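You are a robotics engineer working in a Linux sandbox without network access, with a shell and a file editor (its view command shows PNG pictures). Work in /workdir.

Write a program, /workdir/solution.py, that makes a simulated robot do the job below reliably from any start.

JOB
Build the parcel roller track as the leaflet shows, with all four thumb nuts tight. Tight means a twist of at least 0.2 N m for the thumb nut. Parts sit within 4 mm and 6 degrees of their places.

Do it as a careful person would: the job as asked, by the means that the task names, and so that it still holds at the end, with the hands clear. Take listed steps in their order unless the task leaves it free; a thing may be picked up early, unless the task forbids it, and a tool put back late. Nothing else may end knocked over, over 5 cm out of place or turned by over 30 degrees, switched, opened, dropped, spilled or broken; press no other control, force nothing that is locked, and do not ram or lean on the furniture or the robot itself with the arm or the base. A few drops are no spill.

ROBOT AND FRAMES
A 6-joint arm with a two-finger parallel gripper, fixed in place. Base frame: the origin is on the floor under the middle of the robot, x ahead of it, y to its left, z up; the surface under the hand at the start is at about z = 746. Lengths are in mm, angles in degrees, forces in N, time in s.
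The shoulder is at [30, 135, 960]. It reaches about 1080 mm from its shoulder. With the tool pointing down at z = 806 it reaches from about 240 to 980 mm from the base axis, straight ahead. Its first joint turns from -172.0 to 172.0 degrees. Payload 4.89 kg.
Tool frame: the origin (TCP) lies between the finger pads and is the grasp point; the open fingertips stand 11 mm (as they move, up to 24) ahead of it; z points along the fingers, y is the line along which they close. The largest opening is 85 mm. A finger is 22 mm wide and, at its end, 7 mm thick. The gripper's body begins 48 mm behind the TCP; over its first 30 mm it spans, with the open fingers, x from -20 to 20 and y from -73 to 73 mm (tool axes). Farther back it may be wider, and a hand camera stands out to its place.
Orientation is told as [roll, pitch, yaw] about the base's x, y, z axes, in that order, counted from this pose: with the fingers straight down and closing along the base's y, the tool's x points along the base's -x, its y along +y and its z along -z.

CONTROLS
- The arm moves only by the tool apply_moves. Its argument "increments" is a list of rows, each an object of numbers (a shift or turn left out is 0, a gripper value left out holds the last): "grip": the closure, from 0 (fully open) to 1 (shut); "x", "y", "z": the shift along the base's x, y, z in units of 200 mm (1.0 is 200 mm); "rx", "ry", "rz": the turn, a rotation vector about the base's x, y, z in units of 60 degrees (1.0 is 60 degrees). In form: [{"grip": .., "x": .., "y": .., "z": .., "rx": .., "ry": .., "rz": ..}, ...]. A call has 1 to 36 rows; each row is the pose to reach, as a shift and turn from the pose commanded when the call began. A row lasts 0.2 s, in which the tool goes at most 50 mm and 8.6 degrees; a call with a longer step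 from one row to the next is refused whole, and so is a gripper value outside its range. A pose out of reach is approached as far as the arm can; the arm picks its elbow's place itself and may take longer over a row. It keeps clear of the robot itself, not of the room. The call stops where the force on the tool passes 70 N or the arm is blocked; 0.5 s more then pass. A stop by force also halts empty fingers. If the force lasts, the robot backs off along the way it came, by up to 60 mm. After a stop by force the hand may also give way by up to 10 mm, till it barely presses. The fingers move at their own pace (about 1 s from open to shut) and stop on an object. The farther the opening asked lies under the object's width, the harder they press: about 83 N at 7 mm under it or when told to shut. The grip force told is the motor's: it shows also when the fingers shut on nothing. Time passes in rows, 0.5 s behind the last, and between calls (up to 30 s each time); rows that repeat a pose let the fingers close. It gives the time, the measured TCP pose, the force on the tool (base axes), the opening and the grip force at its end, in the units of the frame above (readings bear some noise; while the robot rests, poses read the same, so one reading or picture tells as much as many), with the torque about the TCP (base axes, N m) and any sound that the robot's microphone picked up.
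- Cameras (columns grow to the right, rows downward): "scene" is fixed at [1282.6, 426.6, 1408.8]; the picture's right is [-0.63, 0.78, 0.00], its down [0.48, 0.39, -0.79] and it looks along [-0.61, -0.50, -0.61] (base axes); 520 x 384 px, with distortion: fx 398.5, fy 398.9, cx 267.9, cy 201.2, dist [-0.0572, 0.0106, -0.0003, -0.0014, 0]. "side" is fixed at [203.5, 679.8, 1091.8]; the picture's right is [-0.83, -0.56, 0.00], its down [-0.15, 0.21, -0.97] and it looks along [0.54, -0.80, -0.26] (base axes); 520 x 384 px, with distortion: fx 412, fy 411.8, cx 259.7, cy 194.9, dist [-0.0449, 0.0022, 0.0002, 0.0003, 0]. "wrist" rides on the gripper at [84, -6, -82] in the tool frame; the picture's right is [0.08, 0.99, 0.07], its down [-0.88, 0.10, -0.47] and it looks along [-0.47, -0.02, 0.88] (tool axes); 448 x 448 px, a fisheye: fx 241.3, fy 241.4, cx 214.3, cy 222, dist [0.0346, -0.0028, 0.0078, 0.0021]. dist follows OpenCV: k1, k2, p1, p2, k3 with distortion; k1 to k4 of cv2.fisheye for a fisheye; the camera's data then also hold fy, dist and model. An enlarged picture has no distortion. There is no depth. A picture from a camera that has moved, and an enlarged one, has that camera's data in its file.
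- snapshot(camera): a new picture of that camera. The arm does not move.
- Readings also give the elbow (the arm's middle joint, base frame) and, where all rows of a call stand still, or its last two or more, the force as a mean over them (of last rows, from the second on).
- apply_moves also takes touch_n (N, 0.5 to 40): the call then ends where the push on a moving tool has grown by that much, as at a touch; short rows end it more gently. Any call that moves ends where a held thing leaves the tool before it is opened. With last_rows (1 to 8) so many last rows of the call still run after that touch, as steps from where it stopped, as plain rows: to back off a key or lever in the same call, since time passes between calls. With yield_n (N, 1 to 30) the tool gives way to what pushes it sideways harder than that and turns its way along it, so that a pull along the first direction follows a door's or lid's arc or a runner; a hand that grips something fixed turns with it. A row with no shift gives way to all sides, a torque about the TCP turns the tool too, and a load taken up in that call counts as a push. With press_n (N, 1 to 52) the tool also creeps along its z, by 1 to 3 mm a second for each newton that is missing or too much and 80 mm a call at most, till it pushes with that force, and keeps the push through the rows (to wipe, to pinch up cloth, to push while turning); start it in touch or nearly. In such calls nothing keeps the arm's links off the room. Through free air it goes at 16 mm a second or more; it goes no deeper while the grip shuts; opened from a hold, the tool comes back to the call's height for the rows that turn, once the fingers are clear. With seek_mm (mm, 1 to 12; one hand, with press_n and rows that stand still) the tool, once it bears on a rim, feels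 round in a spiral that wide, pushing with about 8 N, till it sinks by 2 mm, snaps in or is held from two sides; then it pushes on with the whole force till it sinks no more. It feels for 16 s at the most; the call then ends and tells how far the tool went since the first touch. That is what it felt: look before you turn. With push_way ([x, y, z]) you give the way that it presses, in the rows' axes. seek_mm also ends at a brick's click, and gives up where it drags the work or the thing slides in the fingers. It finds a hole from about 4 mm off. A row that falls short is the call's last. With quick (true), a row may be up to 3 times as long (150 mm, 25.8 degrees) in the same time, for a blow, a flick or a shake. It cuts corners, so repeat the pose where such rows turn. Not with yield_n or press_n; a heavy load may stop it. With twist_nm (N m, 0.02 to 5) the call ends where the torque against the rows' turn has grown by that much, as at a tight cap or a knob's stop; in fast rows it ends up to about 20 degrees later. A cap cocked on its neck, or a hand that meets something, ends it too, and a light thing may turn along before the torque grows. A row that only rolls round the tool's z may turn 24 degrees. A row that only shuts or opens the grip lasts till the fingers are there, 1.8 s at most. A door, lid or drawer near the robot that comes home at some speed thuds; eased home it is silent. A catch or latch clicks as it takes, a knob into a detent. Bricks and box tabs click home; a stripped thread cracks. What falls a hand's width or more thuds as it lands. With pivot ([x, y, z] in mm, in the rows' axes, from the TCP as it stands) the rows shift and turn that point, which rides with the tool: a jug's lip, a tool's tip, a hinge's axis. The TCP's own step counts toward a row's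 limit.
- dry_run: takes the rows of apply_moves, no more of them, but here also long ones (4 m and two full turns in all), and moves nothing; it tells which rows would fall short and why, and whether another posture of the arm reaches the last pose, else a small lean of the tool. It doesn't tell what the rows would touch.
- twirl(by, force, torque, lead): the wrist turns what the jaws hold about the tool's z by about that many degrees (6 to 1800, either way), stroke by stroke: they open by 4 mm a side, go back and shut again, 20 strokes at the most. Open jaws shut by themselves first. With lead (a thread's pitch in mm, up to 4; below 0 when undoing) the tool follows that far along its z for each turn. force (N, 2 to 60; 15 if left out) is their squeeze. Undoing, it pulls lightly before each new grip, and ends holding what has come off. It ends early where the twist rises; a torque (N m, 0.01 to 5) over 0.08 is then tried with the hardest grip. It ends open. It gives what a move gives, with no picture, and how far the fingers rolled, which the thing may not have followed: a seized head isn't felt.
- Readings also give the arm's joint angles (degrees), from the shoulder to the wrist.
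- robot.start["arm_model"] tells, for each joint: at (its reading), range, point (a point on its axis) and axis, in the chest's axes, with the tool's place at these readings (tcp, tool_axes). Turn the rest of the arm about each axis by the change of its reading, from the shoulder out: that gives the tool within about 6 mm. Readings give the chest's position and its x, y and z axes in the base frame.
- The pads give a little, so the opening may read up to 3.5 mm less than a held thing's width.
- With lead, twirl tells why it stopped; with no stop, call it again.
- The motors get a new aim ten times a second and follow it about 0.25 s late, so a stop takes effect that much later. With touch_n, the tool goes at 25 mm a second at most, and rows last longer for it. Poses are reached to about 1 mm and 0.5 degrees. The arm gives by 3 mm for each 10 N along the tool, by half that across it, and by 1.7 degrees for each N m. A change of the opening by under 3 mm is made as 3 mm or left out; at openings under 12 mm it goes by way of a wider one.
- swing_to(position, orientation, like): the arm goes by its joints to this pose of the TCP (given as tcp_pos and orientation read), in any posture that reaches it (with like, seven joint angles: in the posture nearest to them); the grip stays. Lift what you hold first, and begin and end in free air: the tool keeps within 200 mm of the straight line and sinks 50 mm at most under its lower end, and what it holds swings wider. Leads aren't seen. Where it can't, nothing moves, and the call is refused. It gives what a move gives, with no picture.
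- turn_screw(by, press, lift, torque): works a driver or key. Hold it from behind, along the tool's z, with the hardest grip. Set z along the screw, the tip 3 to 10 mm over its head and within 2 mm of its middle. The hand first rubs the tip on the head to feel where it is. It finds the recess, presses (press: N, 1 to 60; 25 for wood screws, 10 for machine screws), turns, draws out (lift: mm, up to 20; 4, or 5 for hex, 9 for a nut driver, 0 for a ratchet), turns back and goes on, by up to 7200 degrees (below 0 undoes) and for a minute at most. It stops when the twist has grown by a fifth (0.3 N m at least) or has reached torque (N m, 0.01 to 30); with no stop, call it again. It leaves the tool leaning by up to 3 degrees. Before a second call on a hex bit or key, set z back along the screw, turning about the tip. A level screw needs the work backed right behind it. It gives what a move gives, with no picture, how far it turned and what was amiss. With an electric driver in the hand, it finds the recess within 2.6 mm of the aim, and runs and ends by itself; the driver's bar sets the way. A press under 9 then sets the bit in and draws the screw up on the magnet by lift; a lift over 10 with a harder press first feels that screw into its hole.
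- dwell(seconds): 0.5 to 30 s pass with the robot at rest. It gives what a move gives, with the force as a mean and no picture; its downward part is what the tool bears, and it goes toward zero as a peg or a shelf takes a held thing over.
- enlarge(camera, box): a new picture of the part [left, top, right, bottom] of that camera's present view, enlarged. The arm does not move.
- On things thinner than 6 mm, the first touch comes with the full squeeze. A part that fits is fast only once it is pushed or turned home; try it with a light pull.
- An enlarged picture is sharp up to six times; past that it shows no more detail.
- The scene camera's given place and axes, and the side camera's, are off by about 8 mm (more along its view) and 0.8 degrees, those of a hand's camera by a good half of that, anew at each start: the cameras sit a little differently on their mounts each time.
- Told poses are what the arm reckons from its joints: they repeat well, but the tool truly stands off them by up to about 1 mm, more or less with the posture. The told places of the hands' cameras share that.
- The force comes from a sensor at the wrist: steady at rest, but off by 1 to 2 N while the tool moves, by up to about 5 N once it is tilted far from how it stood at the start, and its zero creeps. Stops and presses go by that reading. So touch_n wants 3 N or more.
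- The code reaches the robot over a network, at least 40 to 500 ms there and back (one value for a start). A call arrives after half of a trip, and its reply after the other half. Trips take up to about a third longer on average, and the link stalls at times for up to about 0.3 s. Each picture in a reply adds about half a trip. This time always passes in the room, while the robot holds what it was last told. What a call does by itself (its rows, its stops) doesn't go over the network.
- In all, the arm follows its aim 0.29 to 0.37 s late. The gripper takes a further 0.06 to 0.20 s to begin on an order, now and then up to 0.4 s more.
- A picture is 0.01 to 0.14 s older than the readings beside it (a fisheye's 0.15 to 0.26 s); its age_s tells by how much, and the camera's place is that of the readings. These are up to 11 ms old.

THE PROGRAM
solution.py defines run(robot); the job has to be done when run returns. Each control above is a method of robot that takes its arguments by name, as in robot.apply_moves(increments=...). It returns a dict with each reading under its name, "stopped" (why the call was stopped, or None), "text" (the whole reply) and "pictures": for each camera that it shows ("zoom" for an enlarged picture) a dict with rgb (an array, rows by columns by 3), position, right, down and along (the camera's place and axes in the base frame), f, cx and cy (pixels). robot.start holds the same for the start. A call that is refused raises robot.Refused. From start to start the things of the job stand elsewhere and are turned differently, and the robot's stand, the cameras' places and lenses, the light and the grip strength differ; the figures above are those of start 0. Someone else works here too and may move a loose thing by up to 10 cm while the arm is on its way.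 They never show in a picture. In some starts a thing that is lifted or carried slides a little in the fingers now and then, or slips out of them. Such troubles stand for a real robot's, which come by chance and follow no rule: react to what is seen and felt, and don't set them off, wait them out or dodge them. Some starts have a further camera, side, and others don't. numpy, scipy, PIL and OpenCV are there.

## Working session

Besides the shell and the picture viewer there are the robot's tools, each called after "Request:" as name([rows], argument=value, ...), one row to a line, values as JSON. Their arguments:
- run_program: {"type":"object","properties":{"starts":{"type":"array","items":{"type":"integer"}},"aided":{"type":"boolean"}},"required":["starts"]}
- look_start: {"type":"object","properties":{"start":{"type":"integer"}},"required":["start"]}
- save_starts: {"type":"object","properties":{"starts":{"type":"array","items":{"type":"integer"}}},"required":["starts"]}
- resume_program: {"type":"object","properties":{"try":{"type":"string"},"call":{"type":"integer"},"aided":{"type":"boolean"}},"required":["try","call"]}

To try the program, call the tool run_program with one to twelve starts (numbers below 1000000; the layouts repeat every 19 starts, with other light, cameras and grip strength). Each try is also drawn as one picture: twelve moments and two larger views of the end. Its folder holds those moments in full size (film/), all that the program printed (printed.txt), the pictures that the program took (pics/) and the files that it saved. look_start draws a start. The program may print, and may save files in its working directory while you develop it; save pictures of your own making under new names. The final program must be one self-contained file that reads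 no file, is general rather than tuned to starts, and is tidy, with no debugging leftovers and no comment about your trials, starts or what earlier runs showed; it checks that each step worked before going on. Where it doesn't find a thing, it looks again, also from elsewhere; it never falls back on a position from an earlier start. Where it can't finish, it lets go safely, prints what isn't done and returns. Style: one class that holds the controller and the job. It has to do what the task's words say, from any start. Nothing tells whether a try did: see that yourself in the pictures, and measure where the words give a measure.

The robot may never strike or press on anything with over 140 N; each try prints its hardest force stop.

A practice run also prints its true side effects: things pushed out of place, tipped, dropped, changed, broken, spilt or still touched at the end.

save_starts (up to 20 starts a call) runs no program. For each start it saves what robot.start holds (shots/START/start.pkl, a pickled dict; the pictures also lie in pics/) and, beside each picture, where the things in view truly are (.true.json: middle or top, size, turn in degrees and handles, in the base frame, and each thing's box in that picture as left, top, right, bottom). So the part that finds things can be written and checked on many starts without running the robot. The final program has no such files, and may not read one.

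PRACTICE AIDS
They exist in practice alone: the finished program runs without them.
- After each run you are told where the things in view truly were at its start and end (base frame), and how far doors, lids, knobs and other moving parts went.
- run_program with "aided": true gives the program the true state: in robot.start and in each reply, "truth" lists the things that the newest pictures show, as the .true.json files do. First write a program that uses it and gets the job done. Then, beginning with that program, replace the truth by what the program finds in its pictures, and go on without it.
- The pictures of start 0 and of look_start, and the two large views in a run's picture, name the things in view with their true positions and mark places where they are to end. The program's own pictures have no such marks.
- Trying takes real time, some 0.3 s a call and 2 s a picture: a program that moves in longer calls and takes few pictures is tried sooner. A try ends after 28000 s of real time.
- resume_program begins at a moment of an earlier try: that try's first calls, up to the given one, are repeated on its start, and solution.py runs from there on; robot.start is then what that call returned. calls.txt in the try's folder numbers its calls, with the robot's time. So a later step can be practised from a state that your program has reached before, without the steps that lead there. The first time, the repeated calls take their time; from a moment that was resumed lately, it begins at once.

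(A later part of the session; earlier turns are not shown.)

```bash
cd /workdir && cat src/b_find.py src/c_arm.py devrun.py dev.py mont.py
```

```text
# ---------------------------------------------------------------- finding things

UPRIGHT, ON_SIDE = np.eye(3), turn(90 * X)
# How a thing can rest: its axes, its origin's height, the height of its clearest edges over the
# origin, and the turn about the vertical after which it looks the same (0: any turn).
RESTS = {
    "frame": [(UPRIGHT, 0, 7, 180)],
    "steel roller": [(UPRIGHT, 14, 0, 180)],
    "brake roller": [(UPRIGHT, 14, 0, 180)],
    "end stop": [(UPRIGHT, 35, 35, 180), (ON_SIDE, 3, 3, 180)],
    "spacer": [(UPRIGHT, 24, 24, 0), (ON_SIDE, 9, 0, 180)],
    "guide rail": [(UPRIGHT, 5, 5, 180)],
    "thumb nut": [(UPRIGHT, 8, 8, 0), (ON_SIDE, 13.5, 0, 180)],
}
# The bounds of each part's colour under any light: logarithms of red over green, red over blue, and green.
TINTS = {
    "steel roller": ((-0.28, -0.5, 4.2), (0.28, 0.45, 9)),
    "brake roller": ((0.28, 0.55, 3.5), (9, 9, 9)),
    "end stop": ((0.45, 0.4, 0), (9, 9, 9)),
    "spacer": ((-0.25, -0.4, 3.6), (0.25, 0.5, 9)),
    "guide rail": ((-0.1, 0.5, 4), (0.45, 9, 9)),
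    "thumb nut": ((-0.25, -0.4, 0), (0.25, 0.4, 4.8)),
}


def spot(views, kind, rest, size, middle, half, count):
    """The likeliest places of a thing that rests on the level plane through middle, best first."""
    axes, height, level, period = rest
    rows = edges_of(kind, axes.T @ (2000 * Z))
    rows = rows[~hidden_by(thing(kind, np.eye(4), 1.0), rows[:, :3], axes.T @ (2000 * Z))]
    rows = rows[np.abs(rows[:, :3] @ axes[2] - level) < 15]
    rows = rows[np.unique(np.linspace(0, len(rows) - 1, 72).astype(int))]
    points, along, out = (rows[:, k:k + 3] @ axes[:2].T for k in (0, 3, 6))
    normals = along[:, ::-1] * [1, -1]
    normals[(normals * out).sum(1) < 0] *= -1
    facing, looks = np.arctan2(normals[:, 1], normals[:, 0]), rows[:, 9].astype(int)
    radius = np.linalg.norm(points, axis=1).max() * size
    grain = max(0.8, radius / 45)
    colours, valid, places = plan_of(views, middle + (height + level) * size * Z, half, grain / 2)
    colours, valid, places = logs(cv2.GaussianBlur(colours, (0, 0), 1.0))[::2, ::2], valid[::2, ::2], places[::2, ::2]
    valid = cv2.erode(valid.astype(np.uint8), np.ones((7, 7), np.uint8))
    down, right = np.gradient(colours, axis=(0, 1))
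    pad, n = int(radius / grain) + 2, len(colours)

    @lru_cache(maxsize=None)
    def response(look, sector):
        c, s = np.float32([np.cos(sector * np.pi / 12), np.sin(sector * np.pi / 12)])
        power = strength(c * right + s * down, look) - np.abs(strength(c * down - s * right, look))
        power = np.maximum(power - 0.004, 0) * valid
        power = (power / (power + 0.025)).astype(np.float32)
        return np.pad(0.7 * cv2.dilate(power, np.ones((3, 3), np.uint8)) + 0.3 * power, pad)

    best, best_yaw = np.zeros((n, n), np.float32), np.zeros((n, n))
    for yaw in np.arange(0, max(period, 1), np.degrees(2.2 * grain / radius)):
        offsets = np.round(points @ turn(yaw * Z)[:2, :2].T * size / grain).astype(int) + pad
        sectors = np.round((facing + np.radians(yaw)) * 12 / np.pi).astype(int) % np.where(looks == ANY, 12, 24)
        score = np.zeros((n, n), np.float32)
        for (i, j), look, sector in zip(offsets, looks, sectors):
            score += response(look, sector)[j:j + n, i:i + n]
        best_yaw[score > best] = yaw
        best = np.maximum(best, score)
    found = []
    for _ in range(count):
        j, i = np.unravel_index(best.argmax(), best.shape)
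        if best[j, i] < 0.22 * len(points):
            break
        found.append(thing(kind, pose(places[j, i] - level * size * Z, turn(best_yaw[j, i] * Z) @ axes), size))
        found[-1].score = best[j, i] / len(points)
        cv2.circle(best, (int(i), int(j)), 12, 0, -1)
    return found


def has_its_colour(item, views):
    points = carry(item.at, np.array(list(product((-0.5, 0, 0.5), repeat=3))) * item.solids[0][1] * item.size)
    colours = []
    for view in views:
        pixels = project(view, points)
        colours += list(colours_at(view, pixels[None])[0][in_picture(view, pixels)])
    if not colours:
        return False
    red, green, blue = np.median(logs(np.array(colours)), 0)
    low, high = TINTS[item.kind]
    return all(a < value < b for a, value, b in zip(low, (red - green, red - blue, green), high))


def squared(at, limit):
    """A pose set square to the vertical if it is so within limit; else None."""
    k = np.abs(at[2, :3]).argmax()
    error = np.degrees(np.cross(at[:3, k] * np.sign(at[2, k]), Z))
    return pose(at[:3, 3], turn(error) @ at[:3, :3]) if np.linalg.norm(error) < limit else None


def best_fit(item, guesses, views, slack, others, axes=np.eye(3)):
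    """Gives a thing the pose that fits the views best, starting from each of several guesses."""
    tries = [fit(thing(item.kind, at, item.size), views, slack, (6, 4, 2.5, 1.5), others, axes) for at in guesses]
    tries = sorted(tries, key=lambda each: -each.match)[:3]
    best = max((fit(each, views, slack, (2, 1, 0.6, 0.4), others, axes) for each in tries), key=lambda each: each.match)
    item.at, item.match = best.at, best.match


def pin_down(part, views, others):
    """Finds a part's exact pose in close views from several sides, however it lies."""
    guesses = [part.at]
    if part.kind == "thumb nut":
        guesses.append(part.at @ pose(5 * Z, turn(180 * X)))
    best_fit(part, guesses, views, (5, 5, 5, 2, 2, 5), others)
    if part.match < 0.7:
        sight = unit(eye_of(views[-1])[:3, 3] - part.at[:3, 3])
        length = part.at[:3, np.argmax(part.solids[0][1])]
        across = unit(np.cross(Z, length)) if abs(length[2]) < 0.9 else part.at[:3, 2]
        guesses = [part.at] + [pose(at[:3, 3] + nearer * sight, turn(tilt * across) @ at[:3, :3]) for at, nearer, tilt
                               in product(guesses, (-12, 0, 12, 24), (-24, -16, -8, 0, 8, 16, 24))]
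        best_fit(part, guesses, views, (8, 8, 8, 10, 10, 10), others)
    square = squared(part.at, 1 if part.kind == "guide rail" else 3)
    if square is not None:
        part.at = square
        fit(part, views, (5, 5, 5, 0.01, 0.01, 5), (1, 0.6, 0.4), others)


# ---------------------------------------------------------------- arm and hand

WIDEST = 85.0
FINGERS_DOWN = np.diag([-1.0, 1.0, -1.0])
CAMERA_HOUSING = ((88, 0, -102), (24, 26, 17), None)


def tool_axes(yaw, pitch=0.0, roll=0.0):
    return Rotation.from_euler("xyz", [roll, pitch, yaw], degrees=True).as_matrix() @ FINGERS_DOWN


def fingertip(opening):
    """How far the fingertips stand ahead of the TCP."""
    return 24.3 - 57.2 + np.sqrt(57.2 ** 2 - (opening / 2 - 5.8) ** 2)


def hand(at, opening):
    """The gripper as a thing."""
    tip, gap = fingertip(opening), opening / 2
    solids = [((0, 0, -63), (20, 73, 15), None), ((0, 0, -190), (48, 48, 112), 2)]
    # The pad, the knuckle behind it and the links: half width, thickness and reach toward the tip.
    for (half, thickness, end), side in product(((11, 7, tip), (7.5, 11, tip - 7.5), (7.5, 13.3, tip - 11.5),
                                                 (19.5, 16, tip - 38), (19.5, 32, tip - 43)), (-1, 1)):
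        solids.append(((0, side * (gap + thickness / 2), (end - 48) / 2), (half, thickness / 2, (end + 48) / 2), None))
    return thing("hand", at, 1.0, solids)


@lru_cache(maxsize=None)
def hand_skin(opening):
    return skin((*hand(np.eye(4), opening).solids, CAMERA_HOUSING))


def arm_pose(model, joints):
    """The tool's pose in the chest's frame at these joint angles, and its Jacobian (per degree)."""
    chain, points, axes = np.eye(4), [], []
    for angle, point, axis in zip(joints - model["at"], np.array(model["point"]), np.array(model["axis"])):
        points.append(carry(chain, point))
        axes.append(chain[:3, :3] @ axis)
        spin = turn(angle * axis)
        chain = chain @ pose(point - spin @ point, spin)
    tool = chain @ pose(model["tcp"], np.array(model["tool_axes"]).T)
    return tool, np.vstack([np.radians(np.cross(axes, tool[:3, 3] - np.array(points))).T, np.array(axes).T])


def arm_joints(model, goal):
    """Joint angles, elbow up, for a pose in the chest's frame; None where it is out of reach."""
    joints = np.array(model["at"], float)
    joints[0] += heading(goal[:3, 3]) - heading(model["tcp"])
    tool, _ = arm_pose(model, joints)
    joints[-1] += heading(tool[:3, :3].T @ goal[:3, 0])
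    for _ in range(30):
        tool, jacobian = arm_pose(model, joints)
        miss = np.r_[goal[:3, 3] - tool[:3, 3], turn_vector(goal[:3, :3] @ tool[:3, :3].T)]
        if np.abs(miss).max() < 0.2:
            joints[-1] = wrapped(joints[-1])
            return joints
        step = jacobian.T @ np.linalg.solve(jacobian @ jacobian.T + 0.02 * np.eye(6), miss)
        joints += step * min(1, 20 / np.abs(step).max())
    return None
"""dev wrapper: logs calls and fits, saves the builder's state after each stage"""
import sys,os,pickle,traceback; sys.path.insert(0,'/workdir')
import dev
from dev import *
LOG=open('log.txt','a')
def log(*a): print(*a,file=LOG,flush=True)
def r(v,n=1): return np.round(np.array(v,float),n).tolist()
class Proxy:
    def __init__(s,robot,n=0): s._r=robot; s.start=robot.start; s.Refused=robot.Refused; s.n=n
    def __getattr__(s,name):
        f=getattr(s._r,name)
        def call(**k):
            try: rep=f(**k)
            except s._r.Refused as e:
                log('REFUSED',name,e); raise
            s.n+=1
            who='<'.join(fr.name for fr in traceback.extract_stack()[-2:-7:-1] if fr.name not in('send','move','wrap','run','attempt','carry_out','<module>','_run_code'))
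            if 'tcp_pos' in rep:
                o={a:b for a,b in k.items() if a!='increments'}
                inc=k.get('increments'); 
                d=f"{len(inc)}r d{r([200*inc[-1].get(a,0) for a in 'xyz'])}" if inc else name
                log(f"#{s.n} t{rep['t']:.0f} {who} {d} {o or ''} p{r(rep['tcp_pos'])} o{r(rep['orientation'])} F{r(rep['ft_force'])} T{r(rep['wrist_torque'],2)} w{rep['gripper_width']} g{rep['grasp_force']}",(rep['stopped'] or '').replace('the force on the tool changed by as much as was asked; the commanded pose now lies on the row\'s line, as far along as the tool got','TOUCH'))
                extra={a:b for a,b in rep.items() if a not in KNOWN and not a.startswith('stopped')}
                if extra: log('   extra',extra)
                if name!='apply_moves' or 'press_n' in k: log('   text',[l for l in rep['text'].split('\n') if l.split(':')[0] not in KNOWN])
            return rep
        return call
KNOWN={'t','tcp_pos','orientation','ft_force','mean force','wrist_torque','gripper_width','grasp_force','joint angles','elbow',"joints allow a turn about the tool's z of",'chest position','chest axes','stopped','text','truth','pictures'}
_fit=dev.fit; _best=dev.best_fit; NF=[0]
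def report(tag,item,before,views,others,ax,pic=True):
    NF[0]+=1
    log(f"   {tag}{NF[0]} {item.kind} m{item.match:.2f} sc{getattr(item,'score',0):.2f} at{r(item.at[:3,3])} d{r((item.at[:3,3]-before[:3,3])@ax,2)} a{r(turn_vector(item.at[:3,:3]@before[:3,:3].T)@ax)}")
    if pic:
        os.makedirs('ov',exist_ok=True)
        cv2.imwrite(f'ov/{NF[0]:03d}.jpg',np.hstack([overlay(v,[item],others,sc=1.5) for v in views[:2]]),[1,85])
def fit(item,views,slack,reaches=(3,1.5,.8,.5),others=(),axes=np.eye(3),**k):
    before=item.at.copy(); _fit(item,views,slack,reaches,others,axes,**k); who=[f.name for f in traceback.extract_stack()[-4:-1] if f.name[0]!='<'][-1]
    if who!='best_fit': report('fit:'+who,item,before,views,others,axes,who not in('scan','examine'))
    return item
def best_fit(item,guesses,views,slack,others,axes=np.eye(3)):
    before=item.at.copy(); _best(item,guesses,views,slack,others,axes)
    report(f'best/{len(guesses)}:'+traceback.extract_stack()[-2].name,item,before,views,others,axes,len(guesses)>2 or item.match<.7)
dev.fit=fit; dev.best_fit=best_fit
def both(*a): print(*a); log('PRINT',*a)
dev.print=both
def save(b,name):
    rb=b.robot; b.robot=None; pickle.dump((b.__dict__,rb.n),open(f'state_{name}.pkl','wb')); b.robot=rb; log('=== saved',name,'call',rb.n)
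def load(robot,path):
    d,n=pickle.load(open(path,'rb')); b=TrackBuilder.__new__(TrackBuilder); b.__dict__.update(d); b.robot=Proxy(robot,n); b.take(robot.start) if 'tcp_pos' in robot.start else None
    return b
import json,glob,sys,time
import numpy as np,cv2
np.set_printoptions(precision=2,suppress=True,linewidth=170)
for f in sorted(glob.glob('/workdir/src/[a-y]_*.py')): exec(compile(open(f).read(),f,'exec'))
def loadpic(f):
    j=json.load(open(f[:-4]+'.json')); j['rgb']=cv2.imread(f)[:,:,::-1]; return j
def overlay(view,items,others=(),sc=2,reach=0.5):
    im=cv2.resize((255*(np.clip(view.rgb,0,255)/255)**0.75).astype(np.uint8)[:,:,::-1],None,fx=sc,fy=sc,interpolation=cv2.INTER_CUBIC)
    for it in items:
        P,_,m,g=edge_misses(it,view,[o for o in others if o is not it],reach)
        for u,mm,gg in zip(project(view,P),m,g):
            ok=abs(mm)<2.5*np.hypot(.4*gg,.12)
            cv2.circle(im,tuple(int(round(x)) for x in (u+.5)*sc-.5),1,(0,255,0) if ok else (0,0,255),-1)
    return im
def sheet(ims,cols,name='/workdir/pics/m.png'):
    h=max(i.shape[0] for i in ims);w=max(i.shape[1] for i in ims); rows=(len(ims)+cols-1)//cols
    M=np.zeros((rows*h,cols*w,3),np.uint8)
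    for k,i in enumerate(ims): M[k//cols*h:k//cols*h+i.shape[0],k%cols*w:k%cols*w+i.shape[1]]=i
    cv2.imwrite(name,M)
def truth(start):
    th={}
    for s in (start%19,start%19+19):
        for c in ['scene','wrist','side']:
            for t in json.load(open(f'/workdir/shots/{s}/pics/000_{c}.true.json'))['things']:
                if not any(o['name']==t['name'] and np.linalg.norm(np.array(o['centre'])-t['centre'])<15 for o in th.values()): th[len(th)]=t
    return list(th.values())
import pickle
RUNS=sorted(glob.glob('/workdir/runs/00[89]_start*'),key=lambda r:int(r.split('start')[-1])%19)
def dataset(run,seat):
    D,mount=pickle.load(open(run+'/data.pkl','rb'))
    return {k:[view_of(loadpic(run+'/'+f),seat,hand(t,o)) for t,o,f in v] for k,v in D.items()}
import sys,cv2,numpy as np
# mont.py out cols scale files...
out,cols,sc=sys.argv[1],int(sys.argv[2]),float(sys.argv[3])
I=[cv2.imread(f) for f in sys.argv[4:]]
I=[cv2.resize(i,None,fx=sc,fy=sc,interpolation=cv2.INTER_CUBIC if sc>1 else cv2.INTER_AREA) for i in I]
h=max(i.shape[0] for i in I);w=max(i.shape[1] for i in I)
rows=(len(I)+cols-1)//cols
M=np.zeros((rows*h,cols*w,3),np.uint8)
for k,i in enumerate(I):
    cv2.putText(i,sys.argv[4+k].split('/')[-1][:14],(3,12),0,0.4,(0,255,255),1)
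    M[k//cols*h:k//cols*h+i.shape[0],k%cols*w:k%cols*w+i.shape[1]]=i
cv2.imwrite(out,M)
```

```bash
cd /workdir && grep -n "STEP" runs/015_start15/log.txt; awk '/STEP 17/,/STEP 18/' runs/015_start15/log.txt | cut -c1-200
```

```text
14:STEP 11 ('spacer', (-115, -80, 32), 0) 21
57:STEP 12 ('spacer', (115, -80, 32), 0) 82
79:STEP 14 ('guide rail', (0, -80, 61), 0) 116
103:STEP 17 ('thumb nut', (-115, -80, 74), 0) 146
204:STEP 18 ('thumb nut', (115, -80, 74), 0) 385
STEP 17 ('thumb nut', (-115, -80, 74), 0) 146
#90 t169 go<travel<look_from 18r d[-75.4, -614.3, 16.3]  p[511.6, -658.5, 912.9] o[19.9, -0.2, -60.1] F[1.5, -0.5, 2.3] T[-0.03, 0.18, 0.04] w85.1 g0.6 
#92 t172 go<travel<examine 6r d[21.7, 68.1, -33.3]  p[533.2, -590.2, 878.4] o[0.1, 0.0, -60.0] F[-0.5, 0.0, -0.1] T[-0.01, -0.06, 0.0] w84.7 g0.1 
   best/2:pin_down43 thumb nut m0.97 sc0.87 at[531.7, -592.4, 766.4] d[-1.76, -2.45, -3.09] a[0.7, 0.7, 0.0]
   fit:pin_down44 thumb nut m0.97 sc0.87 at[531.8, -592.5, 766.3] d[0.11, -0.1, -0.09] a[0.0, 0.0, 0.0]
   fit:examine45 thumb nut m0.97 sc0.00 at[531.8, -592.6, 766.2] d[0.02, -0.1, -0.09] a[0.0, -0.0, -0.0]
#94 t175 go<travel<fetch 5r d[-1.6, -2.5, 0.1]  p[532.0, -592.2, 878.6] o[0.1, 0.0, -60.0] F[-0.4, 0.0, -0.3] T[0.0, -0.05, 0.0] w31.4 g0.1 
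#95 t176 go<settle<fetch 4r d[-0.1, -0.1, -32.2]  p[532.1, -592.0, 847.0] o[0.1, 0.0, -60.0] F[-0.3, 0.2, -0.1] T[-0.05, -0.05, 0.0] w31.4 g0.1 
#96 t180 feel<fetch 14r d[-0.1, -0.1, -60.9] {'touch_n': 5} p[532.1, -592.2, 785.6] o[0.1, 0.0, -60.0] F[-0.1, 0.1, 0.2] T[-0.04, -0.01, 0.0] w31.4 g0.0 
#97 t182 grip<fetch 2r d[0.0, 0.0, 0.0]  p[532.2, -592.1, 785.8] o[-0.4, 0.0, -60.0] F[-0.2, 0.0, 0.3] T[-0.04, -0.05, 0.0] w25.5 g35.6 
#98 t184 go<fetch 7r d[0.0, 0.0, 60.8]  p[532.0, -591.8, 846.1] o[-0.4, 0.0, -60.0] F[-0.1, 0.1, -0.5] T[-0.04, -0.03, 0.0] w25.5 g34.6 
#99 t189 go<travel<insert 20r d[81.3, 655.2, 42.2]  p[613.4, 63.1, 888.5] o[0.1, -0.1, -13.8] F[-0.5, -0.1, -0.1] T[0.0, -0.07, 0.0] w25.2 g34.8 
   fit:sight_held46 thumb nut m0.96 sc0.00 at[613.1, 63.1, 868.7] d[0.31, -0.12, 0.24] a[-0.0, 0.0, 0.0]
   fit:sight_frame47 frame m0.83 sc0.00 at[660.7, -61.4, 758.0] d[-0.56, 0.2, 0.0] a[0.0, -0.0, 0.1]
#102 t191 go<insert 5r d[-0.6, 0.1, -24.7]  p[612.3, 62.7, 864.0] o[0.1, -0.1, -13.8] F[-0.4, 0.2, 0.2] T[-0.04, -0.06, 0.01] w25.2 g34.9 
#103 t192 go<settle<insert 4r d[0.1, 0.1, -0.0]  p[612.3, 62.7, 864.1] o[0.1, -0.1, -13.3] F[-0.4, 0.1, 0.3] T[-0.04, -0.05, 0.01] w25.2 g35.5 
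#104 t195 feel<insert 7r d[0.1, 0.1, -8.1] {'touch_n': 4} p[612.9, 63.4, 856.2] o[0.1, -0.1, -13.3] F[-0.3, -0.1, 0.0] T[-0.01, -0.04, 0.0] w25.2 g34.8 
#105 t196 feel<insert 2r d[0.0, 0.0, -3.1] {'touch_n': 5} p[612.9, 63.0, 854.2] o[0.0, -0.2, -13.3] F[-0.9, -0.3, 0.4] T[-0.08, -0.04, 0.0] w25.2 g34.4 stopped in row 2: TOUCH
#106 t197 tighten 1r d[0.0, 0.0, -1.5]  p[612.9, 63.0, 854.2] o[0.0, -0.2, -13.3] F[-1.2, 0.4, 2.5] T[-0.1, -0.09, 0.0] w24.8 g35.2 
#107 t199 roll_by<tighten 6r d[0.0, 0.0, 0.0] {'twist_nm': 0.12} p[611.9, 62.8, 854.1] o[0.0, 0.0, -147.5] F[-3.0, -1.7, 2.1] T[0.02, -0.05, 0.02] w24.8 g34.5 
#108 t201 grip<tighten 2r d[0.0, 0.0, 0.0]  p[611.9, 62.7, 854.1] o[0.0, 0.0, -147.4] F[-0.4, 0.1, 0.1] T[-0.04, -0.06, 0.0] w30.7 g0.1 
#109 t202 tighten 1r d[0.0, 0.0, 1.1]  p[612.7, 63.4, 853.9] o[0.0, 0.0, -147.4] F[-0.6, 0.1, 0.2] T[-0.03, -0.08, 0.0] w30.7 g0.1 
#110 t204 roll_by<tighten 6r d[0.0, 0.0, 0.0]  p[612.8, 63.5, 854.0] o[-0.3, -0.1, -12.1] F[-0.3, -0.3, -0.2] T[0.04, -0.05, 0.0] w30.7 g0.0 
#111 t205 roll_by<tighten 6r d[0.0, 0.0, 0.0]  p[612.9, 63.6, 854.0] o[0.0, 0.1, 122.8] F[-0.1, 0.0, -0.2] T[-0.01, -0.01, 0.01] w30.7 g0.0 
#112 t207 grip<tighten 2r d[0.0, 0.0, 0.0]  p[613.1, 62.2, 854.4] o[0.1, 0.1, 122.6] F[-2.0, -1.6, 0.6] T[-0.08, 0.01, 0.0] w24.8 g34.2 
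#113 t208 tighten 1r d[0.0, 0.0, -1.5]  p[613.0, 62.2, 854.4] o[0.1, 0.2, 122.6] F[-0.5, -2.7, 4.5] T[-0.05, 0.03, 0.0] w24.8 g34.6 
#114 t210 roll_by<tighten 6r d[0.0, 0.0, 0.0] {'twist_nm': 0.12} p[611.7, 63.5, 853.9] o[0.3, 0.2, -12.2] F[-5.8, 0.1, 5.1] T[0.06, 0.07, 0.01] w24.8 g35.2 
#115 t212 roll_by<tighten 6r d[0.0, 0.0, 0.0] {'twist_nm': 0.12} p[613.3, 63.9, 853.6] o[0.2, 0.4, -147.3] F[0.9, 3.0, 0.5] T[0.03, -0.21, 0.0] w24.8 g34.9 
#116 t214 grip<tighten 2r d[0.0, 0.0, 0.0]  p[613.4, 63.9, 853.6] o[0.3, 0.3, -147.5] F[-0.5, -0.1, 0.2] T[-0.01, -0.08, -0.01] w30.7 g0.1 
#117 t215 tighten 1r d[0.0, 0.0, 0.8]  p[612.4, 63.2, 853.3] o[-0.3, -0.2, -147.5] F[-0.4, 0.6, -0.2] T[-0.09, -0.05, 0.0] w30.7 g0.1 
#118 t217 roll_by<tighten 6r d[0.0, 0.0, 0.0]  p[612.8, 62.7, 853.3] o[0.1, -0.1, -12.3] F[0.1, 0.3, 0.0] T[-0.05, 0.01, 0.0] w30.7 g0.2 
#119 t219 roll_by<tighten 6r d[0.0, 0.0, 0.0]  p[612.8, 62.8, 853.3] o[0.0, -0.1, 122.7] F[-0.3, 0.2, -0.5] T[-0.04, -0.05, 0.0] w30.7 g0.1 
#120 t220 grip<tighten 2r d[0.0, 0.0, 0.0]  p[612.9, 62.8, 853.4] o[-0.1, -0.1, 122.6] F[0.2, 0.5, 0.0] T[-0.02, -0.01, 0.02] w24.8 g35.0 
#121 t221 tighten 1r d[0.0, 0.0, -1.5]  p[612.9, 62.8, 853.3] o[-0.1, -0.1, 122.6] F[-1.3, 0.4, 4.7] T[-0.02, 0.01, 0.0] w24.8 g34.5 
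#122 t223 roll_by<tighten 6r d[0.0, 0.0, 0.0] {'twist_nm': 0.12} p[612.1, 63.5, 853.0] o[0.2, -0.1, -12.3] F[-2.9, 2.8, 2.6] T[-0.02, -0.04, 0.01] w24.8 g34.4 
#123 t225 roll_by<tighten 6r d[0.0, 0.0, 0.0] {'twist_nm': 0.12} p[613.1, 63.7, 852.6] o[0.0, 0.1, -147.2] F[2.0, 1.9, 1.5] T[-0.05, 0.01, 0.01] w24.8 g34.8 
#124 t226 grip<tighten 2r d[0.0, 0.0, 0.0]  p[612.4, 63.2, 851.7] o[0.0, 0.1, -147.7] F[-0.4, 0.2, 0.0] T[-0.04, -0.05, 0.01] w30.7 g0.1 
#125 t227 tighten 1r d[0.0, 0.0, 0.7]  p[612.5, 63.2, 851.7] o[0.0, 0.1, -147.7] F[-0.2, 0.2, 0.2] T[-0.04, -0.02, 0.0] w30.7 g0.0 
#126 t229 roll_by<tighten 6r d[0.0, 0.0, 0.0]  p[612.8, 63.3, 852.5] o[-0.1, -0.3, -12.4] F[-0.3, 0.0, -0.4] T[-0.01, -0.06, -0.01] w30.7 g0.0 
#127 t231 roll_by<tighten 6r d[0.0, 0.0, 0.0]  p[613.1, 63.1, 852.5] o[-0.1, 0.1, 122.9] F[0.0, -0.1, -0.2] T[0.0, 0.0, -0.01] w30.7 g0.0 
#128 t233 grip<tighten 2r d[0.0, 0.0, 0.0]  p[613.1, 62.9, 852.6] o[-0.2, 0.1, 122.5] F[-0.5, -0.3, -0.3] T[-0.02, -0.04, -0.01] w24.8 g34.8 
#129 t234 tighten 1r d[0.0, 0.0, -1.5]  p[613.1, 62.9, 852.6] o[-0.2, 0.1, 122.5] F[-1.6, 0.0, 4.5] T[0.0, -0.01, -0.02] w24.8 g34.4 
#130 t236 roll_by<tighten 6r d[0.0, 0.0, 0.0] {'twist_nm': 0.12} p[612.5, 63.4, 852.2] o[0.1, 0.0, -12.3] F[-2.7, 2.5, 5.2] T[-0.03, 0.05, 0.0] w24.8 g35.0 
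#131 t238 roll_by<tighten 6r d[0.0, 0.0, 0.0] {'twist_nm': 0.12} p[612.9, 63.5, 852.1] o[-0.1, 0.3, -147.4] F[2.0, 1.5, 1.7] T[-0.02, -0.01, 0.0] w24.8 g35.3 
#132 t240 grip<tighten 2r d[0.0, 0.0, 0.0]  p[612.2, 63.0, 851.0] o[-0.1, 0.3, -147.4] F[-0.4, 0.1, 0.0] T[-0.02, -0.05, 0.0] w30.7 g0.0 
#133 t241 tighten 1r d[0.0, 0.0, 0.8]  p[612.2, 63.0, 851.0] o[-0.1, 0.3, -147.4] F[-0.4, 0.0, -0.3] T[0.0, -0.06, 0.0] w30.7 g0.0 
#134 t243 roll_by<tighten 6r d[0.0, 0.0, 0.0]  p[612.6, 63.3, 852.0] o[0.0, -0.3, -12.3] F[-0.4, 0.2, -0.4] T[-0.03, -0.07, 0.0] w30.7 g0.1 
#135 t245 roll_by<tighten 6r d[0.0, 0.0, 0.0]  p[612.8, 63.3, 852.0] o[-0.3, 0.0, 122.8] F[-0.3, 0.0, -0.4] T[0.0, -0.05, 0.0] w30.7 g0.1 
#136 t246 grip<tighten 2r d[0.0, 0.0, 0.0]  p[612.7, 63.2, 852.1] o[-0.3, 0.0, 122.7] F[-0.7, -0.4, -0.1] T[-0.02, -0.06, 0.0] w24.8 g34.7 
#137 t247 tighten 1r d[0.0, 0.0, -1.5]  p[612.7, 63.2, 852.0] o[-0.3, 0.0, 122.7] F[-1.5, 0.0, 4.6] T[-0.01, 0.0, 0.0] w24.8 g34.7 
#138 t249 roll_by<tighten 6r d[0.0, 0.0, 0.0] {'twist_nm': 0.12} p[612.5, 63.4, 851.7] o[-0.1, -0.1, -12.7] F[-1.5, -0.3, 4.5] T[0.06, 0.0, 0.01] w24.8 g35.4 
#139 t251 roll_by<tighten 6r d[0.0, 0.0, 0.0] {'twist_nm': 0.12} p[612.9, 63.4, 851.3] o[-0.2, 0.2, -147.8] F[-0.6, 0.0, 2.8] T[-0.01, 0.0, 0.01] w24.8 g35.3 
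#140 t252 grip<tighten 2r d[0.0, 0.0, 0.0]  p[613.0, 63.3, 850.4] o[-0.2, 0.2, -148.0] F[0.1, -0.4, 0.3] T[0.05, 0.02, 0.0] w30.7 g0.2 
#141 t253 tighten 1r d[0.0, 0.0, 0.7]  p[613.0, 63.3, 850.5] o[-0.2, 0.2, -148.0] F[0.1, -0.3, 0.3] T[0.03, 0.01, 0.01] w30.7 g0.1 
#142 t255 roll_by<tighten 6r d[0.0, 0.0, 0.0]  p[613.0, 63.3, 850.6] o[0.1, 0.0, -12.7] F[-0.2, 0.2, 0.0] T[-0.04, -0.03, 0.0] w30.7 g0.0 
#143 t257 roll_by<tighten 6r d[0.0, 0.0, 0.0]  p[613.2, 63.3, 850.7] o[-0.1, 0.0, 122.5] F[0.0, 0.3, -0.1] T[-0.04, 0.0, -0.01] w30.7 g0.1 
#144 t259 grip<tighten 2r d[0.0, 0.0, 0.0]  p[612.9, 63.0, 850.7] o[0.0, 0.0, 122.4] F[-0.5, -0.2, 0.3] T[-0.01, -0.05, 0.01] w24.8 g34.5 
#145 t260 tighten 1r d[0.0, 0.0, -1.5]  p[612.9, 63.0, 850.7] o[0.0, 0.0, 122.3] F[-0.9, 0.0, 2.8] T[-0.03, -0.02, 0.01] w24.8 g35.3 
#146 t264 roll_by<tighten 17r d[0.0, 0.0, 0.0] {'twist_nm': 0.12} p[612.6, 63.2, 850.4] o[0.2, -0.1, -12.5] F[-1.8, 2.1, 3.4] T[0.0, -0.01, 0.01] w24.8 g35.1 
#147 t268 roll_by<tighten 17r d[0.0, 0.0, 0.0] {'twist_nm': 0.12} p[612.9, 63.5, 850.0] o[0.5, 0.2, -147.9] F[-0.9, 0.5, 2.7] T[-0.2, -0.24, 0.01] w24.8 g34.7 
#148 t270 grip<tighten 2r d[0.0, 0.0, 0.0]  p[612.9, 63.6, 848.8] o[0.0, 0.2, -147.4] F[-0.3, 0.0, -0.1] T[-0.01, -0.04, 0.01] w30.7 g0.1 
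#149 t271 tighten 1r d[0.0, 0.0, 0.8]  p[612.9, 63.5, 850.1] o[0.0, 0.2, -147.4] F[0.0, -0.1, -0.5] T[0.01, -0.02, 0.01] w30.7 g0.1 
#150 t273 roll_by<tighten 6r d[0.0, 0.0, 0.0]  p[612.7, 63.4, 850.1] o[-0.1, -0.2, -12.3] F[-0.4, 0.0, -0.1] T[-0.01, -0.06, 0.0] w30.7 g0.1 
#151 t275 roll_by<tighten 6r d[0.0, 0.0, 0.0]  p[613.0, 63.3, 850.3] o[-0.1, 0.1, 122.7] F[0.0, 0.2, -0.1] T[-0.03, 0.0, -0.01] w30.7 g0.2 
#152 t276 grip<tighten 2r d[0.0, 0.0, 0.0]  p[612.9, 63.1, 850.3] o[-0.1, 0.1, 122.6] F[-1.0, -0.8, -0.1] T[-0.01, -0.02, -0.01] w24.8 g34.9 
#153 t277 tighten 1r d[0.0, 0.0, -1.5]  p[612.9, 63.1, 850.3] o[-0.1, 0.1, 122.6] F[-1.4, -0.1, 4.5] T[-0.05, 0.04, 0.0] w24.8 g34.4 
#154 t281 roll_by<tighten 17r d[0.0, 0.0, 0.0] {'twist_nm': 0.12} p[612.4, 63.4, 849.9] o[0.2, 0.0, -12.3] F[-2.9, 2.5, 2.7] T[-0.05, -0.06, 0.01] w24.8 g35.0 
#155 t285 roll_by<tighten 17r d[0.0, 0.0, 0.0] {'twist_nm': 0.12} p[612.9, 63.5, 849.6] o[0.0, 0.2, -147.5] F[-0.9, -0.2, 2.7] T[-0.02, -0.06, 0.0] w24.8 g33.9 
#156 t287 grip<tighten 2r d[0.0, 0.0, 0.0]  p[612.9, 63.6, 848.5] o[0.0, 0.2, -147.8] F[-0.2, 0.0, -0.1] T[-0.01, -0.03, 0.0] w30.7 g0.1 
#157 t288 tighten 1r d[0.0, 0.0, 0.8]  p[613.0, 63.6, 849.8] o[0.1, 0.2, -147.8] F[-0.3, 0.1, -0.2] T[-0.03, -0.05, -0.01] w30.7 g0.1 
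#158 t290 roll_by<tighten 6r d[0.0, 0.0, 0.0]  p[612.5, 63.3, 850.0] o[-0.1, -0.3, -12.2] F[-0.1, -0.1, -0.3] T[0.02, -0.02, 0.0] w30.7 g0.0 
#159 t292 roll_by<tighten 6r d[0.0, 0.0, 0.0]  p[612.7, 63.3, 849.3] o[-0.2, 0.1, 122.6] F[-0.3, 0.2, -0.3] T[-0.04, -0.05, 0.0] w30.7 g0.0 
#160 t293 grip<tighten 2r d[0.0, 0.0, 0.0]  p[612.7, 63.4, 849.4] o[-0.2, 0.1, 122.5] F[-0.2, -0.1, -0.1] T[0.03, -0.03, -0.01] w24.8 g34.8 
#161 t294 tighten 1r d[0.0, 0.0, -1.5]  p[612.7, 63.4, 849.4] o[-0.2, 0.1, 122.5] F[-0.5, 0.2, 2.5] T[-0.02, 0.03, 0.01] w24.8 g34.6 
#162 t298 roll_by<tighten 17r d[0.0, 0.0, 0.0] {'twist_nm': 0.12} p[612.4, 63.5, 848.9] o[0.0, 0.0, -12.4] F[-0.9, 0.0, 2.9] T[0.02, -0.04, 0.0] w24.8 g35.3 
#163 t303 roll_by<tighten 17r d[0.0, 0.0, 0.0] {'twist_nm': 0.12} p[612.5, 63.4, 848.6] o[-0.1, 0.2, -147.4] F[-0.6, 0.0, 2.9] T[-0.01, -0.01, 0.01] w24.8 g34.5 
#164 t304 grip<tighten 2r d[0.0, 0.0, 0.0]  p[612.7, 63.3, 847.5] o[-0.1, 0.2, -147.5] F[-0.1, -0.1, 0.0] T[0.01, -0.01, -0.01] w30.7 g0.0 
#165 t305 tighten 1r d[0.0, 0.0, 0.8]  p[612.9, 63.3, 848.7] o[-0.1, 0.2, -147.4] F[-0.2, 0.3, -0.2] T[-0.05, -0.04, -0.01] w30.7 g0.1 
#166 t307 roll_by<tighten 6r d[0.0, 0.0, 0.0]  p[612.9, 63.4, 848.7] o[0.1, 0.0, -12.4] F[-0.6, 0.3, -0.1] T[-0.05, -0.08, -0.01] w30.7 g0.0 
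#167 t309 roll_by<tighten 6r d[0.0, 0.0, 0.0]  p[613.1, 63.4, 848.8] o[0.0, -0.1, 122.6] F[-0.2, 0.2, -0.1] T[-0.03, -0.03, 0.0] w30.7 g0.0 
#168 t310 grip<tighten 2r d[0.0, 0.0, 0.0]  p[612.9, 63.1, 848.9] o[0.1, 0.0, 122.6] F[-0.9, 0.1, -0.1] T[-0.04, -0.1, 0.0] w24.8 g34.8 
#169 t312 tighten 1r d[0.0, 0.0, -1.5]  p[612.9, 63.1, 848.9] o[0.1, 0.0, 122.6] F[-1.5, 0.1, 4.6] T[-0.02, 0.0, 0.0] w24.8 g34.9 
#170 t316 roll_by<tighten 17r d[0.0, 0.0, 0.0] {'twist_nm': 0.12} p[612.5, 63.2, 848.6] o[0.4, 0.0, -8.0] F[0.0, 0.1, 0.8] T[0.0, 0.16, -0.14] w24.8 g35.0 stopped in row 17: the torque grew by the amo
#171 t317 tighten 3r d[0.0, 0.0, 0.0]  p[612.4, 63.2, 848.6] o[0.2, -0.1, -7.7] F[0.7, 1.9, -0.4] T[-0.75, 0.05, 0.12] w24.8 g35.2 
#172 t318 roll_by<tighten 1r d[0.0, 0.0, 0.0]  p[612.2, 63.2, 848.6] o[0.1, 0.0, -10.7] F[1.4, 0.6, 0.1] T[-0.77, 0.15, 0.07] w24.8 g34.7 
#173 t319 roll_by<tighten 1r d[0.0, 0.0, 0.0]  p[612.3, 63.5, 848.5] o[0.0, -0.1, -13.4] F[-0.6, 1.3, -0.4] T[-0.71, 0.02, 0.18] w24.4 g34.4 
#174 t320 roll_by<tighten 1r d[0.0, 0.0, 0.0]  p[612.6, 63.5, 848.5] o[0.2, 0.0, -16.5] F[-1.6, -1.4, 1.2] T[0.01, 0.23, -0.05] w24.4 g35.0 
#175 t321 roll_by<tighten 1r d[0.0, 0.0, 0.0]  p[612.3, 63.3, 848.4] o[0.3, 0.1, -19.6] F[-1.5, 0.9, -0.2] T[0.25, -0.32, 0.23] w24.4 g35.3 
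#176 t322 roll_by<tighten 1r d[0.0, 0.0, 0.0]  p[612.1, 63.3, 848.4] o[0.2, 0.1, -22.3] F[-0.9, 0.7, -0.2] T[0.04, -0.37, 0.32] w24.4 g34.6 
#177 t323 roll_by<tighten 1r d[0.0, 0.0, 0.0]  p[612.6, 63.4, 848.3] o[0.2, 0.2, -25.3] F[-2.0, -1.5, 1.5] T[0.59, -0.15, 0.08] w24.4 g34.3 
#178 t324 roll_by<tighten 1r d[0.0, 0.0, 0.0]  p[612.4, 63.4, 848.3] o[0.2, 0.2, -28.1] F[-1.9, 0.7, 0.1] T[0.3, -0.58, 0.32] w24.8 g34.9 
#179 t325 roll_by<tighten 1r d[0.0, 0.0, 0.0]  p[612.2, 63.4, 848.3] o[0.2, 0.1, -30.9] F[1.7, 2.2, -0.1] T[-0.49, 0.28, 0.4] w24.8 g34.6 
#180 t326 roll_by<tighten 1r d[0.0, 0.0, 0.0]  p[612.2, 63.4, 848.3] o[0.2, 0.1, -34.2] F[-2.1, -0.8, 2.3] T[-0.21, 0.15, 0.29] w24.8 g34.8 
#181 t327 roll_by<tighten 1r d[0.0, 0.0, 0.0]  p[612.4, 63.3, 848.2] o[0.3, 0.2, -36.9] F[-3.9, 2.2, 3.9] T[-0.31, 0.18, 0.15] w24.8 g34.6 
#182 t328 roll_by<tighten 1r d[0.0, 0.0, 0.0]  p[612.6, 63.2, 848.2] o[0.3, 0.2, -40.0] F[-3.0, -0.8, 2.1] T[0.18, -0.25, 0.31] w24.8 g34.9 
#183 t328 roll_by<tighten 1r d[0.0, 0.0, 0.0]  p[612.5, 63.2, 848.2] o[0.3, 0.2, -42.7] F[2.9, 0.3, -0.2] T[-0.18, 0.07, 0.57] w24.8 g34.6 
#184 t329 roll_by<tighten 1r d[0.0, 0.0, 0.0]  p[612.6, 63.3, 848.2] o[0.3, 0.2, -45.7] F[1.8, 0.1, -0.7] T[0.11, -0.43, 0.63] w24.8 g35.3 
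#185 t331 grip<tighten 2r d[0.0, 0.0, 0.0]  p[612.2, 63.3, 848.2] o[0.3, 0.2, -45.8] F[-0.2, 0.0, -0.4] T[-0.01, -0.02, -0.02] w30.7 g0.0 
#186 t333 go<tighten 6r d[0.0, 0.0, 60.0]  p[612.3, 63.1, 908.3] o[0.4, 0.0, -46.8] F[-0.2, 0.3, -0.6] T[-0.04, -0.02, -0.01] w30.7 g0.0 
   fit:is_seated48 thumb nut m0.93 sc0.00 at[612.7, 62.9, 828.4] d[0.44, -0.09, -0.04] a[0.0, 0.0, 0.0]
=== saved 17 call 187
STEP 18 ('thumb nut', (115, -80, 74), 0) 385
```

```bash
cd /workdir && awk '/STEP 18/,0' runs/015_start15/log.txt | tail -42 | cut -c1-230; ls runs/015_start15; cat runs/015_start15/*.txt | grep -v '^#' | tail -5 | cut -c1-200
```

```text
#246 t436 grip<tighten 2r d[0.0, 0.0, 0.0]  p[559.8, -149.8, 850.4] o[0.0, 0.1, -171.8] F[-0.6, 0.1, 0.1] T[-0.02, -0.09, 0.0] w30.7 g0.1 
#247 t437 tighten 1r d[0.0, 0.0, 0.8]  p[559.8, -149.8, 850.4] o[0.0, 0.1, -171.8] F[-0.4, -0.2, 0.0] T[0.01, -0.07, 0.0] w30.7 g0.0 
#248 t439 roll_by<tighten 6r d[0.0, 0.0, 0.0]  p[559.7, -149.6, 851.1] o[0.2, -0.2, -36.2] F[-0.4, 0.2, 0.1] T[-0.03, -0.07, -0.01] w30.7 g0.1 
#249 t441 roll_by<tighten 6r d[0.0, 0.0, 0.0]  p[560.2, -150.2, 851.5] o[-0.2, 0.0, 98.5] F[-0.2, 0.2, -0.3] T[-0.04, -0.04, -0.01] w30.7 g0.1 
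#250 t442 grip<tighten 2r d[0.0, 0.0, 0.0]  p[559.6, -150.2, 851.4] o[-0.1, 0.0, 98.4] F[-2.9, -0.6, 0.2] T[0.01, -0.01, 0.0] w24.4 g34.8 
#251 t443 tighten 1r d[0.0, 0.0, -1.5]  p[559.6, -150.2, 851.4] o[-0.1, 0.0, 98.4] F[-1.9, 0.6, 4.7] T[0.01, 0.03, -0.01] w24.4 g34.8 
#252 t448 roll_by<tighten 17r d[0.0, 0.0, 0.0] {'twist_nm': 0.12} p[559.1, -149.1, 851.2] o[0.1, 0.0, -36.5] F[-3.3, 3.2, 5.1] T[0.0, 0.0, 0.0] w24.4 g34.7 
#253 t452 roll_by<tighten 17r d[0.0, 0.0, 0.0] {'twist_nm': 0.12} p[560.0, -149.5, 850.6] o[0.0, 0.2, -171.8] F[-0.7, 0.2, 3.2] T[0.04, -0.02, 0.02] w24.4 g34.9 
#254 t453 grip<tighten 2r d[0.0, 0.0, 0.0]  p[560.1, -149.4, 849.7] o[0.0, 0.2, -171.9] F[-0.4, 0.2, 0.1] T[-0.03, -0.07, 0.0] w30.7 g0.0 
#255 t454 tighten 1r d[0.0, 0.0, 0.7]  p[560.1, -149.4, 849.7] o[0.0, 0.2, -171.9] F[-0.5, 0.1, -0.1] T[-0.02, -0.09, -0.01] w30.7 g0.1 
#256 t456 roll_by<tighten 6r d[0.0, 0.0, 0.0]  p[559.7, -149.6, 849.9] o[0.3, -0.1, -36.7] F[-0.1, 0.2, 0.1] T[-0.02, -0.02, 0.0] w30.7 g0.1 
#257 t458 roll_by<tighten 6r d[0.0, 0.0, 0.0]  p[559.8, -149.6, 850.2] o[-0.2, -0.1, 98.3] F[-0.2, 0.2, -0.1] T[-0.02, -0.04, 0.0] w30.7 g0.0 
#258 t460 grip<tighten 2r d[0.0, 0.0, 0.0]  p[559.3, -149.8, 850.1] o[-0.1, 0.0, 98.2] F[-2.0, 0.1, 0.2] T[-0.07, 0.01, 0.0] w24.4 g35.1 
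#259 t461 tighten 1r d[0.0, 0.0, -1.5]  p[559.3, -149.8, 850.1] o[-0.1, 0.0, 98.2] F[-1.0, 0.2, 2.4] T[-0.01, 0.05, 0.0] w24.4 g35.2 
#260 t465 roll_by<tighten 17r d[0.0, 0.0, 0.0] {'twist_nm': 0.12} p[559.1, -149.4, 849.8] o[0.1, -0.1, -36.6] F[-2.5, 2.6, 3.4] T[-0.02, -0.03, 0.01] w24.4 g34.9 
#261 t469 roll_by<tighten 17r d[0.0, 0.0, 0.0] {'twist_nm': 0.12} p[559.6, -149.5, 849.4] o[0.0, 0.1, -171.6] F[-1.1, 0.2, 2.6] T[0.01, -0.05, 0.0] w24.4 g34.8 
#262 t471 grip<tighten 2r d[0.0, 0.0, 0.0]  p[559.6, -149.6, 848.6] o[0.0, 0.1, -171.6] F[-0.4, 0.1, -0.1] T[-0.02, -0.05, -0.01] w30.7 g0.2 
#263 t472 tighten 1r d[0.0, 0.0, 0.8]  p[559.8, -149.5, 849.6] o[0.0, 0.1, -171.6] F[-0.2, -0.3, 0.0] T[0.04, -0.03, -0.02] w30.7 g0.1 
#264 t474 roll_by<tighten 6r d[0.0, 0.0, 0.0]  p[559.7, -149.4, 849.6] o[0.2, -0.1, -36.4] F[-0.6, -0.1, 0.0] T[0.02, -0.1, -0.02] w30.7 g0.1 
#265 t476 roll_by<tighten 6r d[0.0, 0.0, 0.0]  p[560.2, -150.0, 849.7] o[-0.2, 0.1, 98.7] F[-0.4, 0.2, -0.2] T[-0.04, -0.06, 0.0] w30.7 g0.0 
#266 t477 grip<tighten 2r d[0.0, 0.0, 0.0]  p[559.6, -150.3, 849.7] o[0.0, 0.1, 98.6] F[-3.0, 0.1, 0.3] T[-0.05, 0.01, -0.01] w24.4 g35.0 
#267 t478 tighten 1r d[0.0, 0.0, -1.5]  p[559.6, -150.3, 849.7] o[0.0, 0.1, 98.6] F[-1.7, 0.9, 4.5] T[-0.02, 0.07, -0.01] w24.4 g34.7 
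#268 t482 roll_by<tighten 17r d[0.0, 0.0, 0.0] {'twist_nm': 0.12} p[559.2, -149.6, 849.5] o[0.1, 0.0, -22.3] F[0.8, 1.9, 0.3] T[-0.24, 0.23, -0.02] w24.4 g34.7 stopped in row 17: the torque grew by the amount asked; the commanded 
#269 t484 tighten 3r d[0.0, 0.0, 0.0]  p[559.0, -149.4, 849.5] o[0.1, 0.1, -22.0] F[-3.3, 0.9, 1.5] T[-0.55, 0.07, -0.01] w24.4 g34.8 
#270 t485 roll_by<tighten 1r d[0.0, 0.0, 0.0]  p[559.0, -149.3, 849.4] o[0.1, 0.2, -24.8] F[-3.7, 0.8, 1.8] T[-0.52, -0.06, -0.06] w24.4 g34.7 
#271 t486 roll_by<tighten 1r d[0.0, 0.0, 0.0]  p[558.8, -149.2, 849.4] o[0.1, 0.3, -27.9] F[-1.5, -1.2, -0.2] T[0.44, -0.5, -0.02] w24.4 g34.4 
#272 t486 roll_by<tighten 1r d[0.0, 0.0, 0.0]  p[558.9, -149.3, 849.4] o[0.2, 0.4, -30.6] F[-0.8, 3.7, 0.3] T[-0.13, 0.24, 0.25] w24.4 g34.7 
#273 t487 roll_by<tighten 1r d[0.0, 0.0, 0.0]  p[559.0, -149.3, 849.3] o[0.1, 0.2, -33.8] F[-2.9, 0.9, 1.3] T[-0.24, -0.07, -0.01] w24.4 g34.6 
#274 t488 roll_by<tighten 1r d[0.0, 0.0, 0.0]  p[558.4, -149.2, 849.2] o[0.1, 0.1, -36.6] F[-2.9, 2.2, 2.3] T[-0.52, 0.29, 0.15] w24.8 g34.6 
#275 t489 roll_by<tighten 1r d[0.0, 0.0, 0.0]  p[558.6, -149.3, 849.2] o[0.1, 0.3, -39.6] F[-2.1, 0.6, -0.1] T[0.56, -0.64, 0.23] w24.8 g34.4 
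#276 t490 roll_by<tighten 1r d[0.0, 0.0, 0.0]  p[558.7, -149.5, 849.2] o[0.0, 0.1, -42.3] F[-2.4, -0.3, -0.1] T[0.45, -0.58, 0.25] w24.8 g34.3 
#277 t491 roll_by<tighten 1r d[0.0, 0.0, 0.0]  p[558.4, -149.3, 849.1] o[0.1, 0.1, -45.2] F[-0.5, -0.6, -0.1] T[0.42, -0.44, 0.33] w24.8 g35.1 
#278 t492 roll_by<tighten 1r d[0.0, 0.0, 0.0]  p[558.7, -149.4, 849.1] o[0.0, 0.2, -48.3] F[-4.4, 3.2, 2.2] T[-0.27, 0.1, 0.24] w24.8 g34.6 
#279 t493 roll_by<tighten 1r d[0.0, 0.0, 0.0]  p[558.5, -149.5, 849.1] o[0.1, 0.3, -51.1] F[-2.4, 1.6, 2.4] T[-0.29, 0.53, 0.36] w24.8 g34.8 
#280 t494 roll_by<tighten 1r d[0.0, 0.0, 0.0]  p[559.0, -149.3, 849.2] o[0.0, 0.1, -54.2] F[-4.1, 1.4, 2.9] T[-0.13, 0.83, 0.25] w24.8 g34.7 
#281 t495 roll_by<tighten 1r d[0.0, 0.0, 0.0]  p[558.6, -149.1, 849.2] o[0.1, 0.0, -57.2] F[-5.7, 3.6, 6.0] T[0.31, 0.31, 0.39] w24.8 g34.4 
#282 t496 roll_by<tighten 1r d[0.0, 0.0, 0.0]  p[558.6, -149.3, 849.2] o[0.0, 0.2, -59.9] F[-3.3, 1.8, 3.4] T[0.14, 0.44, 0.46] w24.8 g35.0 
#283 t497 roll_by<tighten 1r d[0.0, 0.0, 0.0]  p[558.6, -149.2, 849.2] o[0.1, 0.3, -62.8] F[-4.5, 2.9, 0.1] T[-0.09, -0.39, 0.69] w24.8 g34.7 
#284 t499 grip<tighten 2r d[0.0, 0.0, 0.0]  p[558.8, -149.6, 849.2] o[0.1, 0.4, -63.0] F[-0.1, 0.2, -0.2] T[-0.03, -0.02, -0.01] w30.7 g0.2 
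#285 t501 go<tighten 6r d[0.0, 0.0, 60.0]  p[559.5, -149.0, 909.5] o[0.2, -0.1, -64.0] F[-0.3, 0.3, -0.4] T[-0.04, -0.04, -0.02] w30.7 g0.1 
   fit:is_seated54 thumb nut m0.93 sc0.00 at[559.9, -150.6, 828.4] d[0.04, -0.74, 0.01] a[0.0, 0.0, 0.0]
=== saved 18 call 286
calls.txt
film
film.png
log.txt
ov
pics
printed.txt
solution.py
state_11.pkl
state_12.pkl
state_14.pkl
state_17.pkl
state_18.pkl
state_frame.pkl
   fit:examine51 thumb nut m1.00 sc0.00 at[715.0, -453.8, 773.7] d[-0.01, -0.07, -0.27] a[0.0, -0.0, -0.0]
   fit:sight_held52 thumb nut m1.00 sc0.00 at[560.4, -150.2, 868.5] d[0.19, 0.0, 0.66] a[0.0, 0.3, -0.0]
   fit:sight_frame53 frame m0.94 sc0.00 at[660.2, -61.7, 758.0] d[-0.52, -0.33, 0.01] a[-0.0, -0.0, -0.3]
   fit:is_seated54 thumb nut m0.93 sc0.00 at[559.9, -150.6, 828.4] d[0.04, -0.74, 0.01] a[0.0, 0.0, 0.0]
=== saved 18 call 286
```

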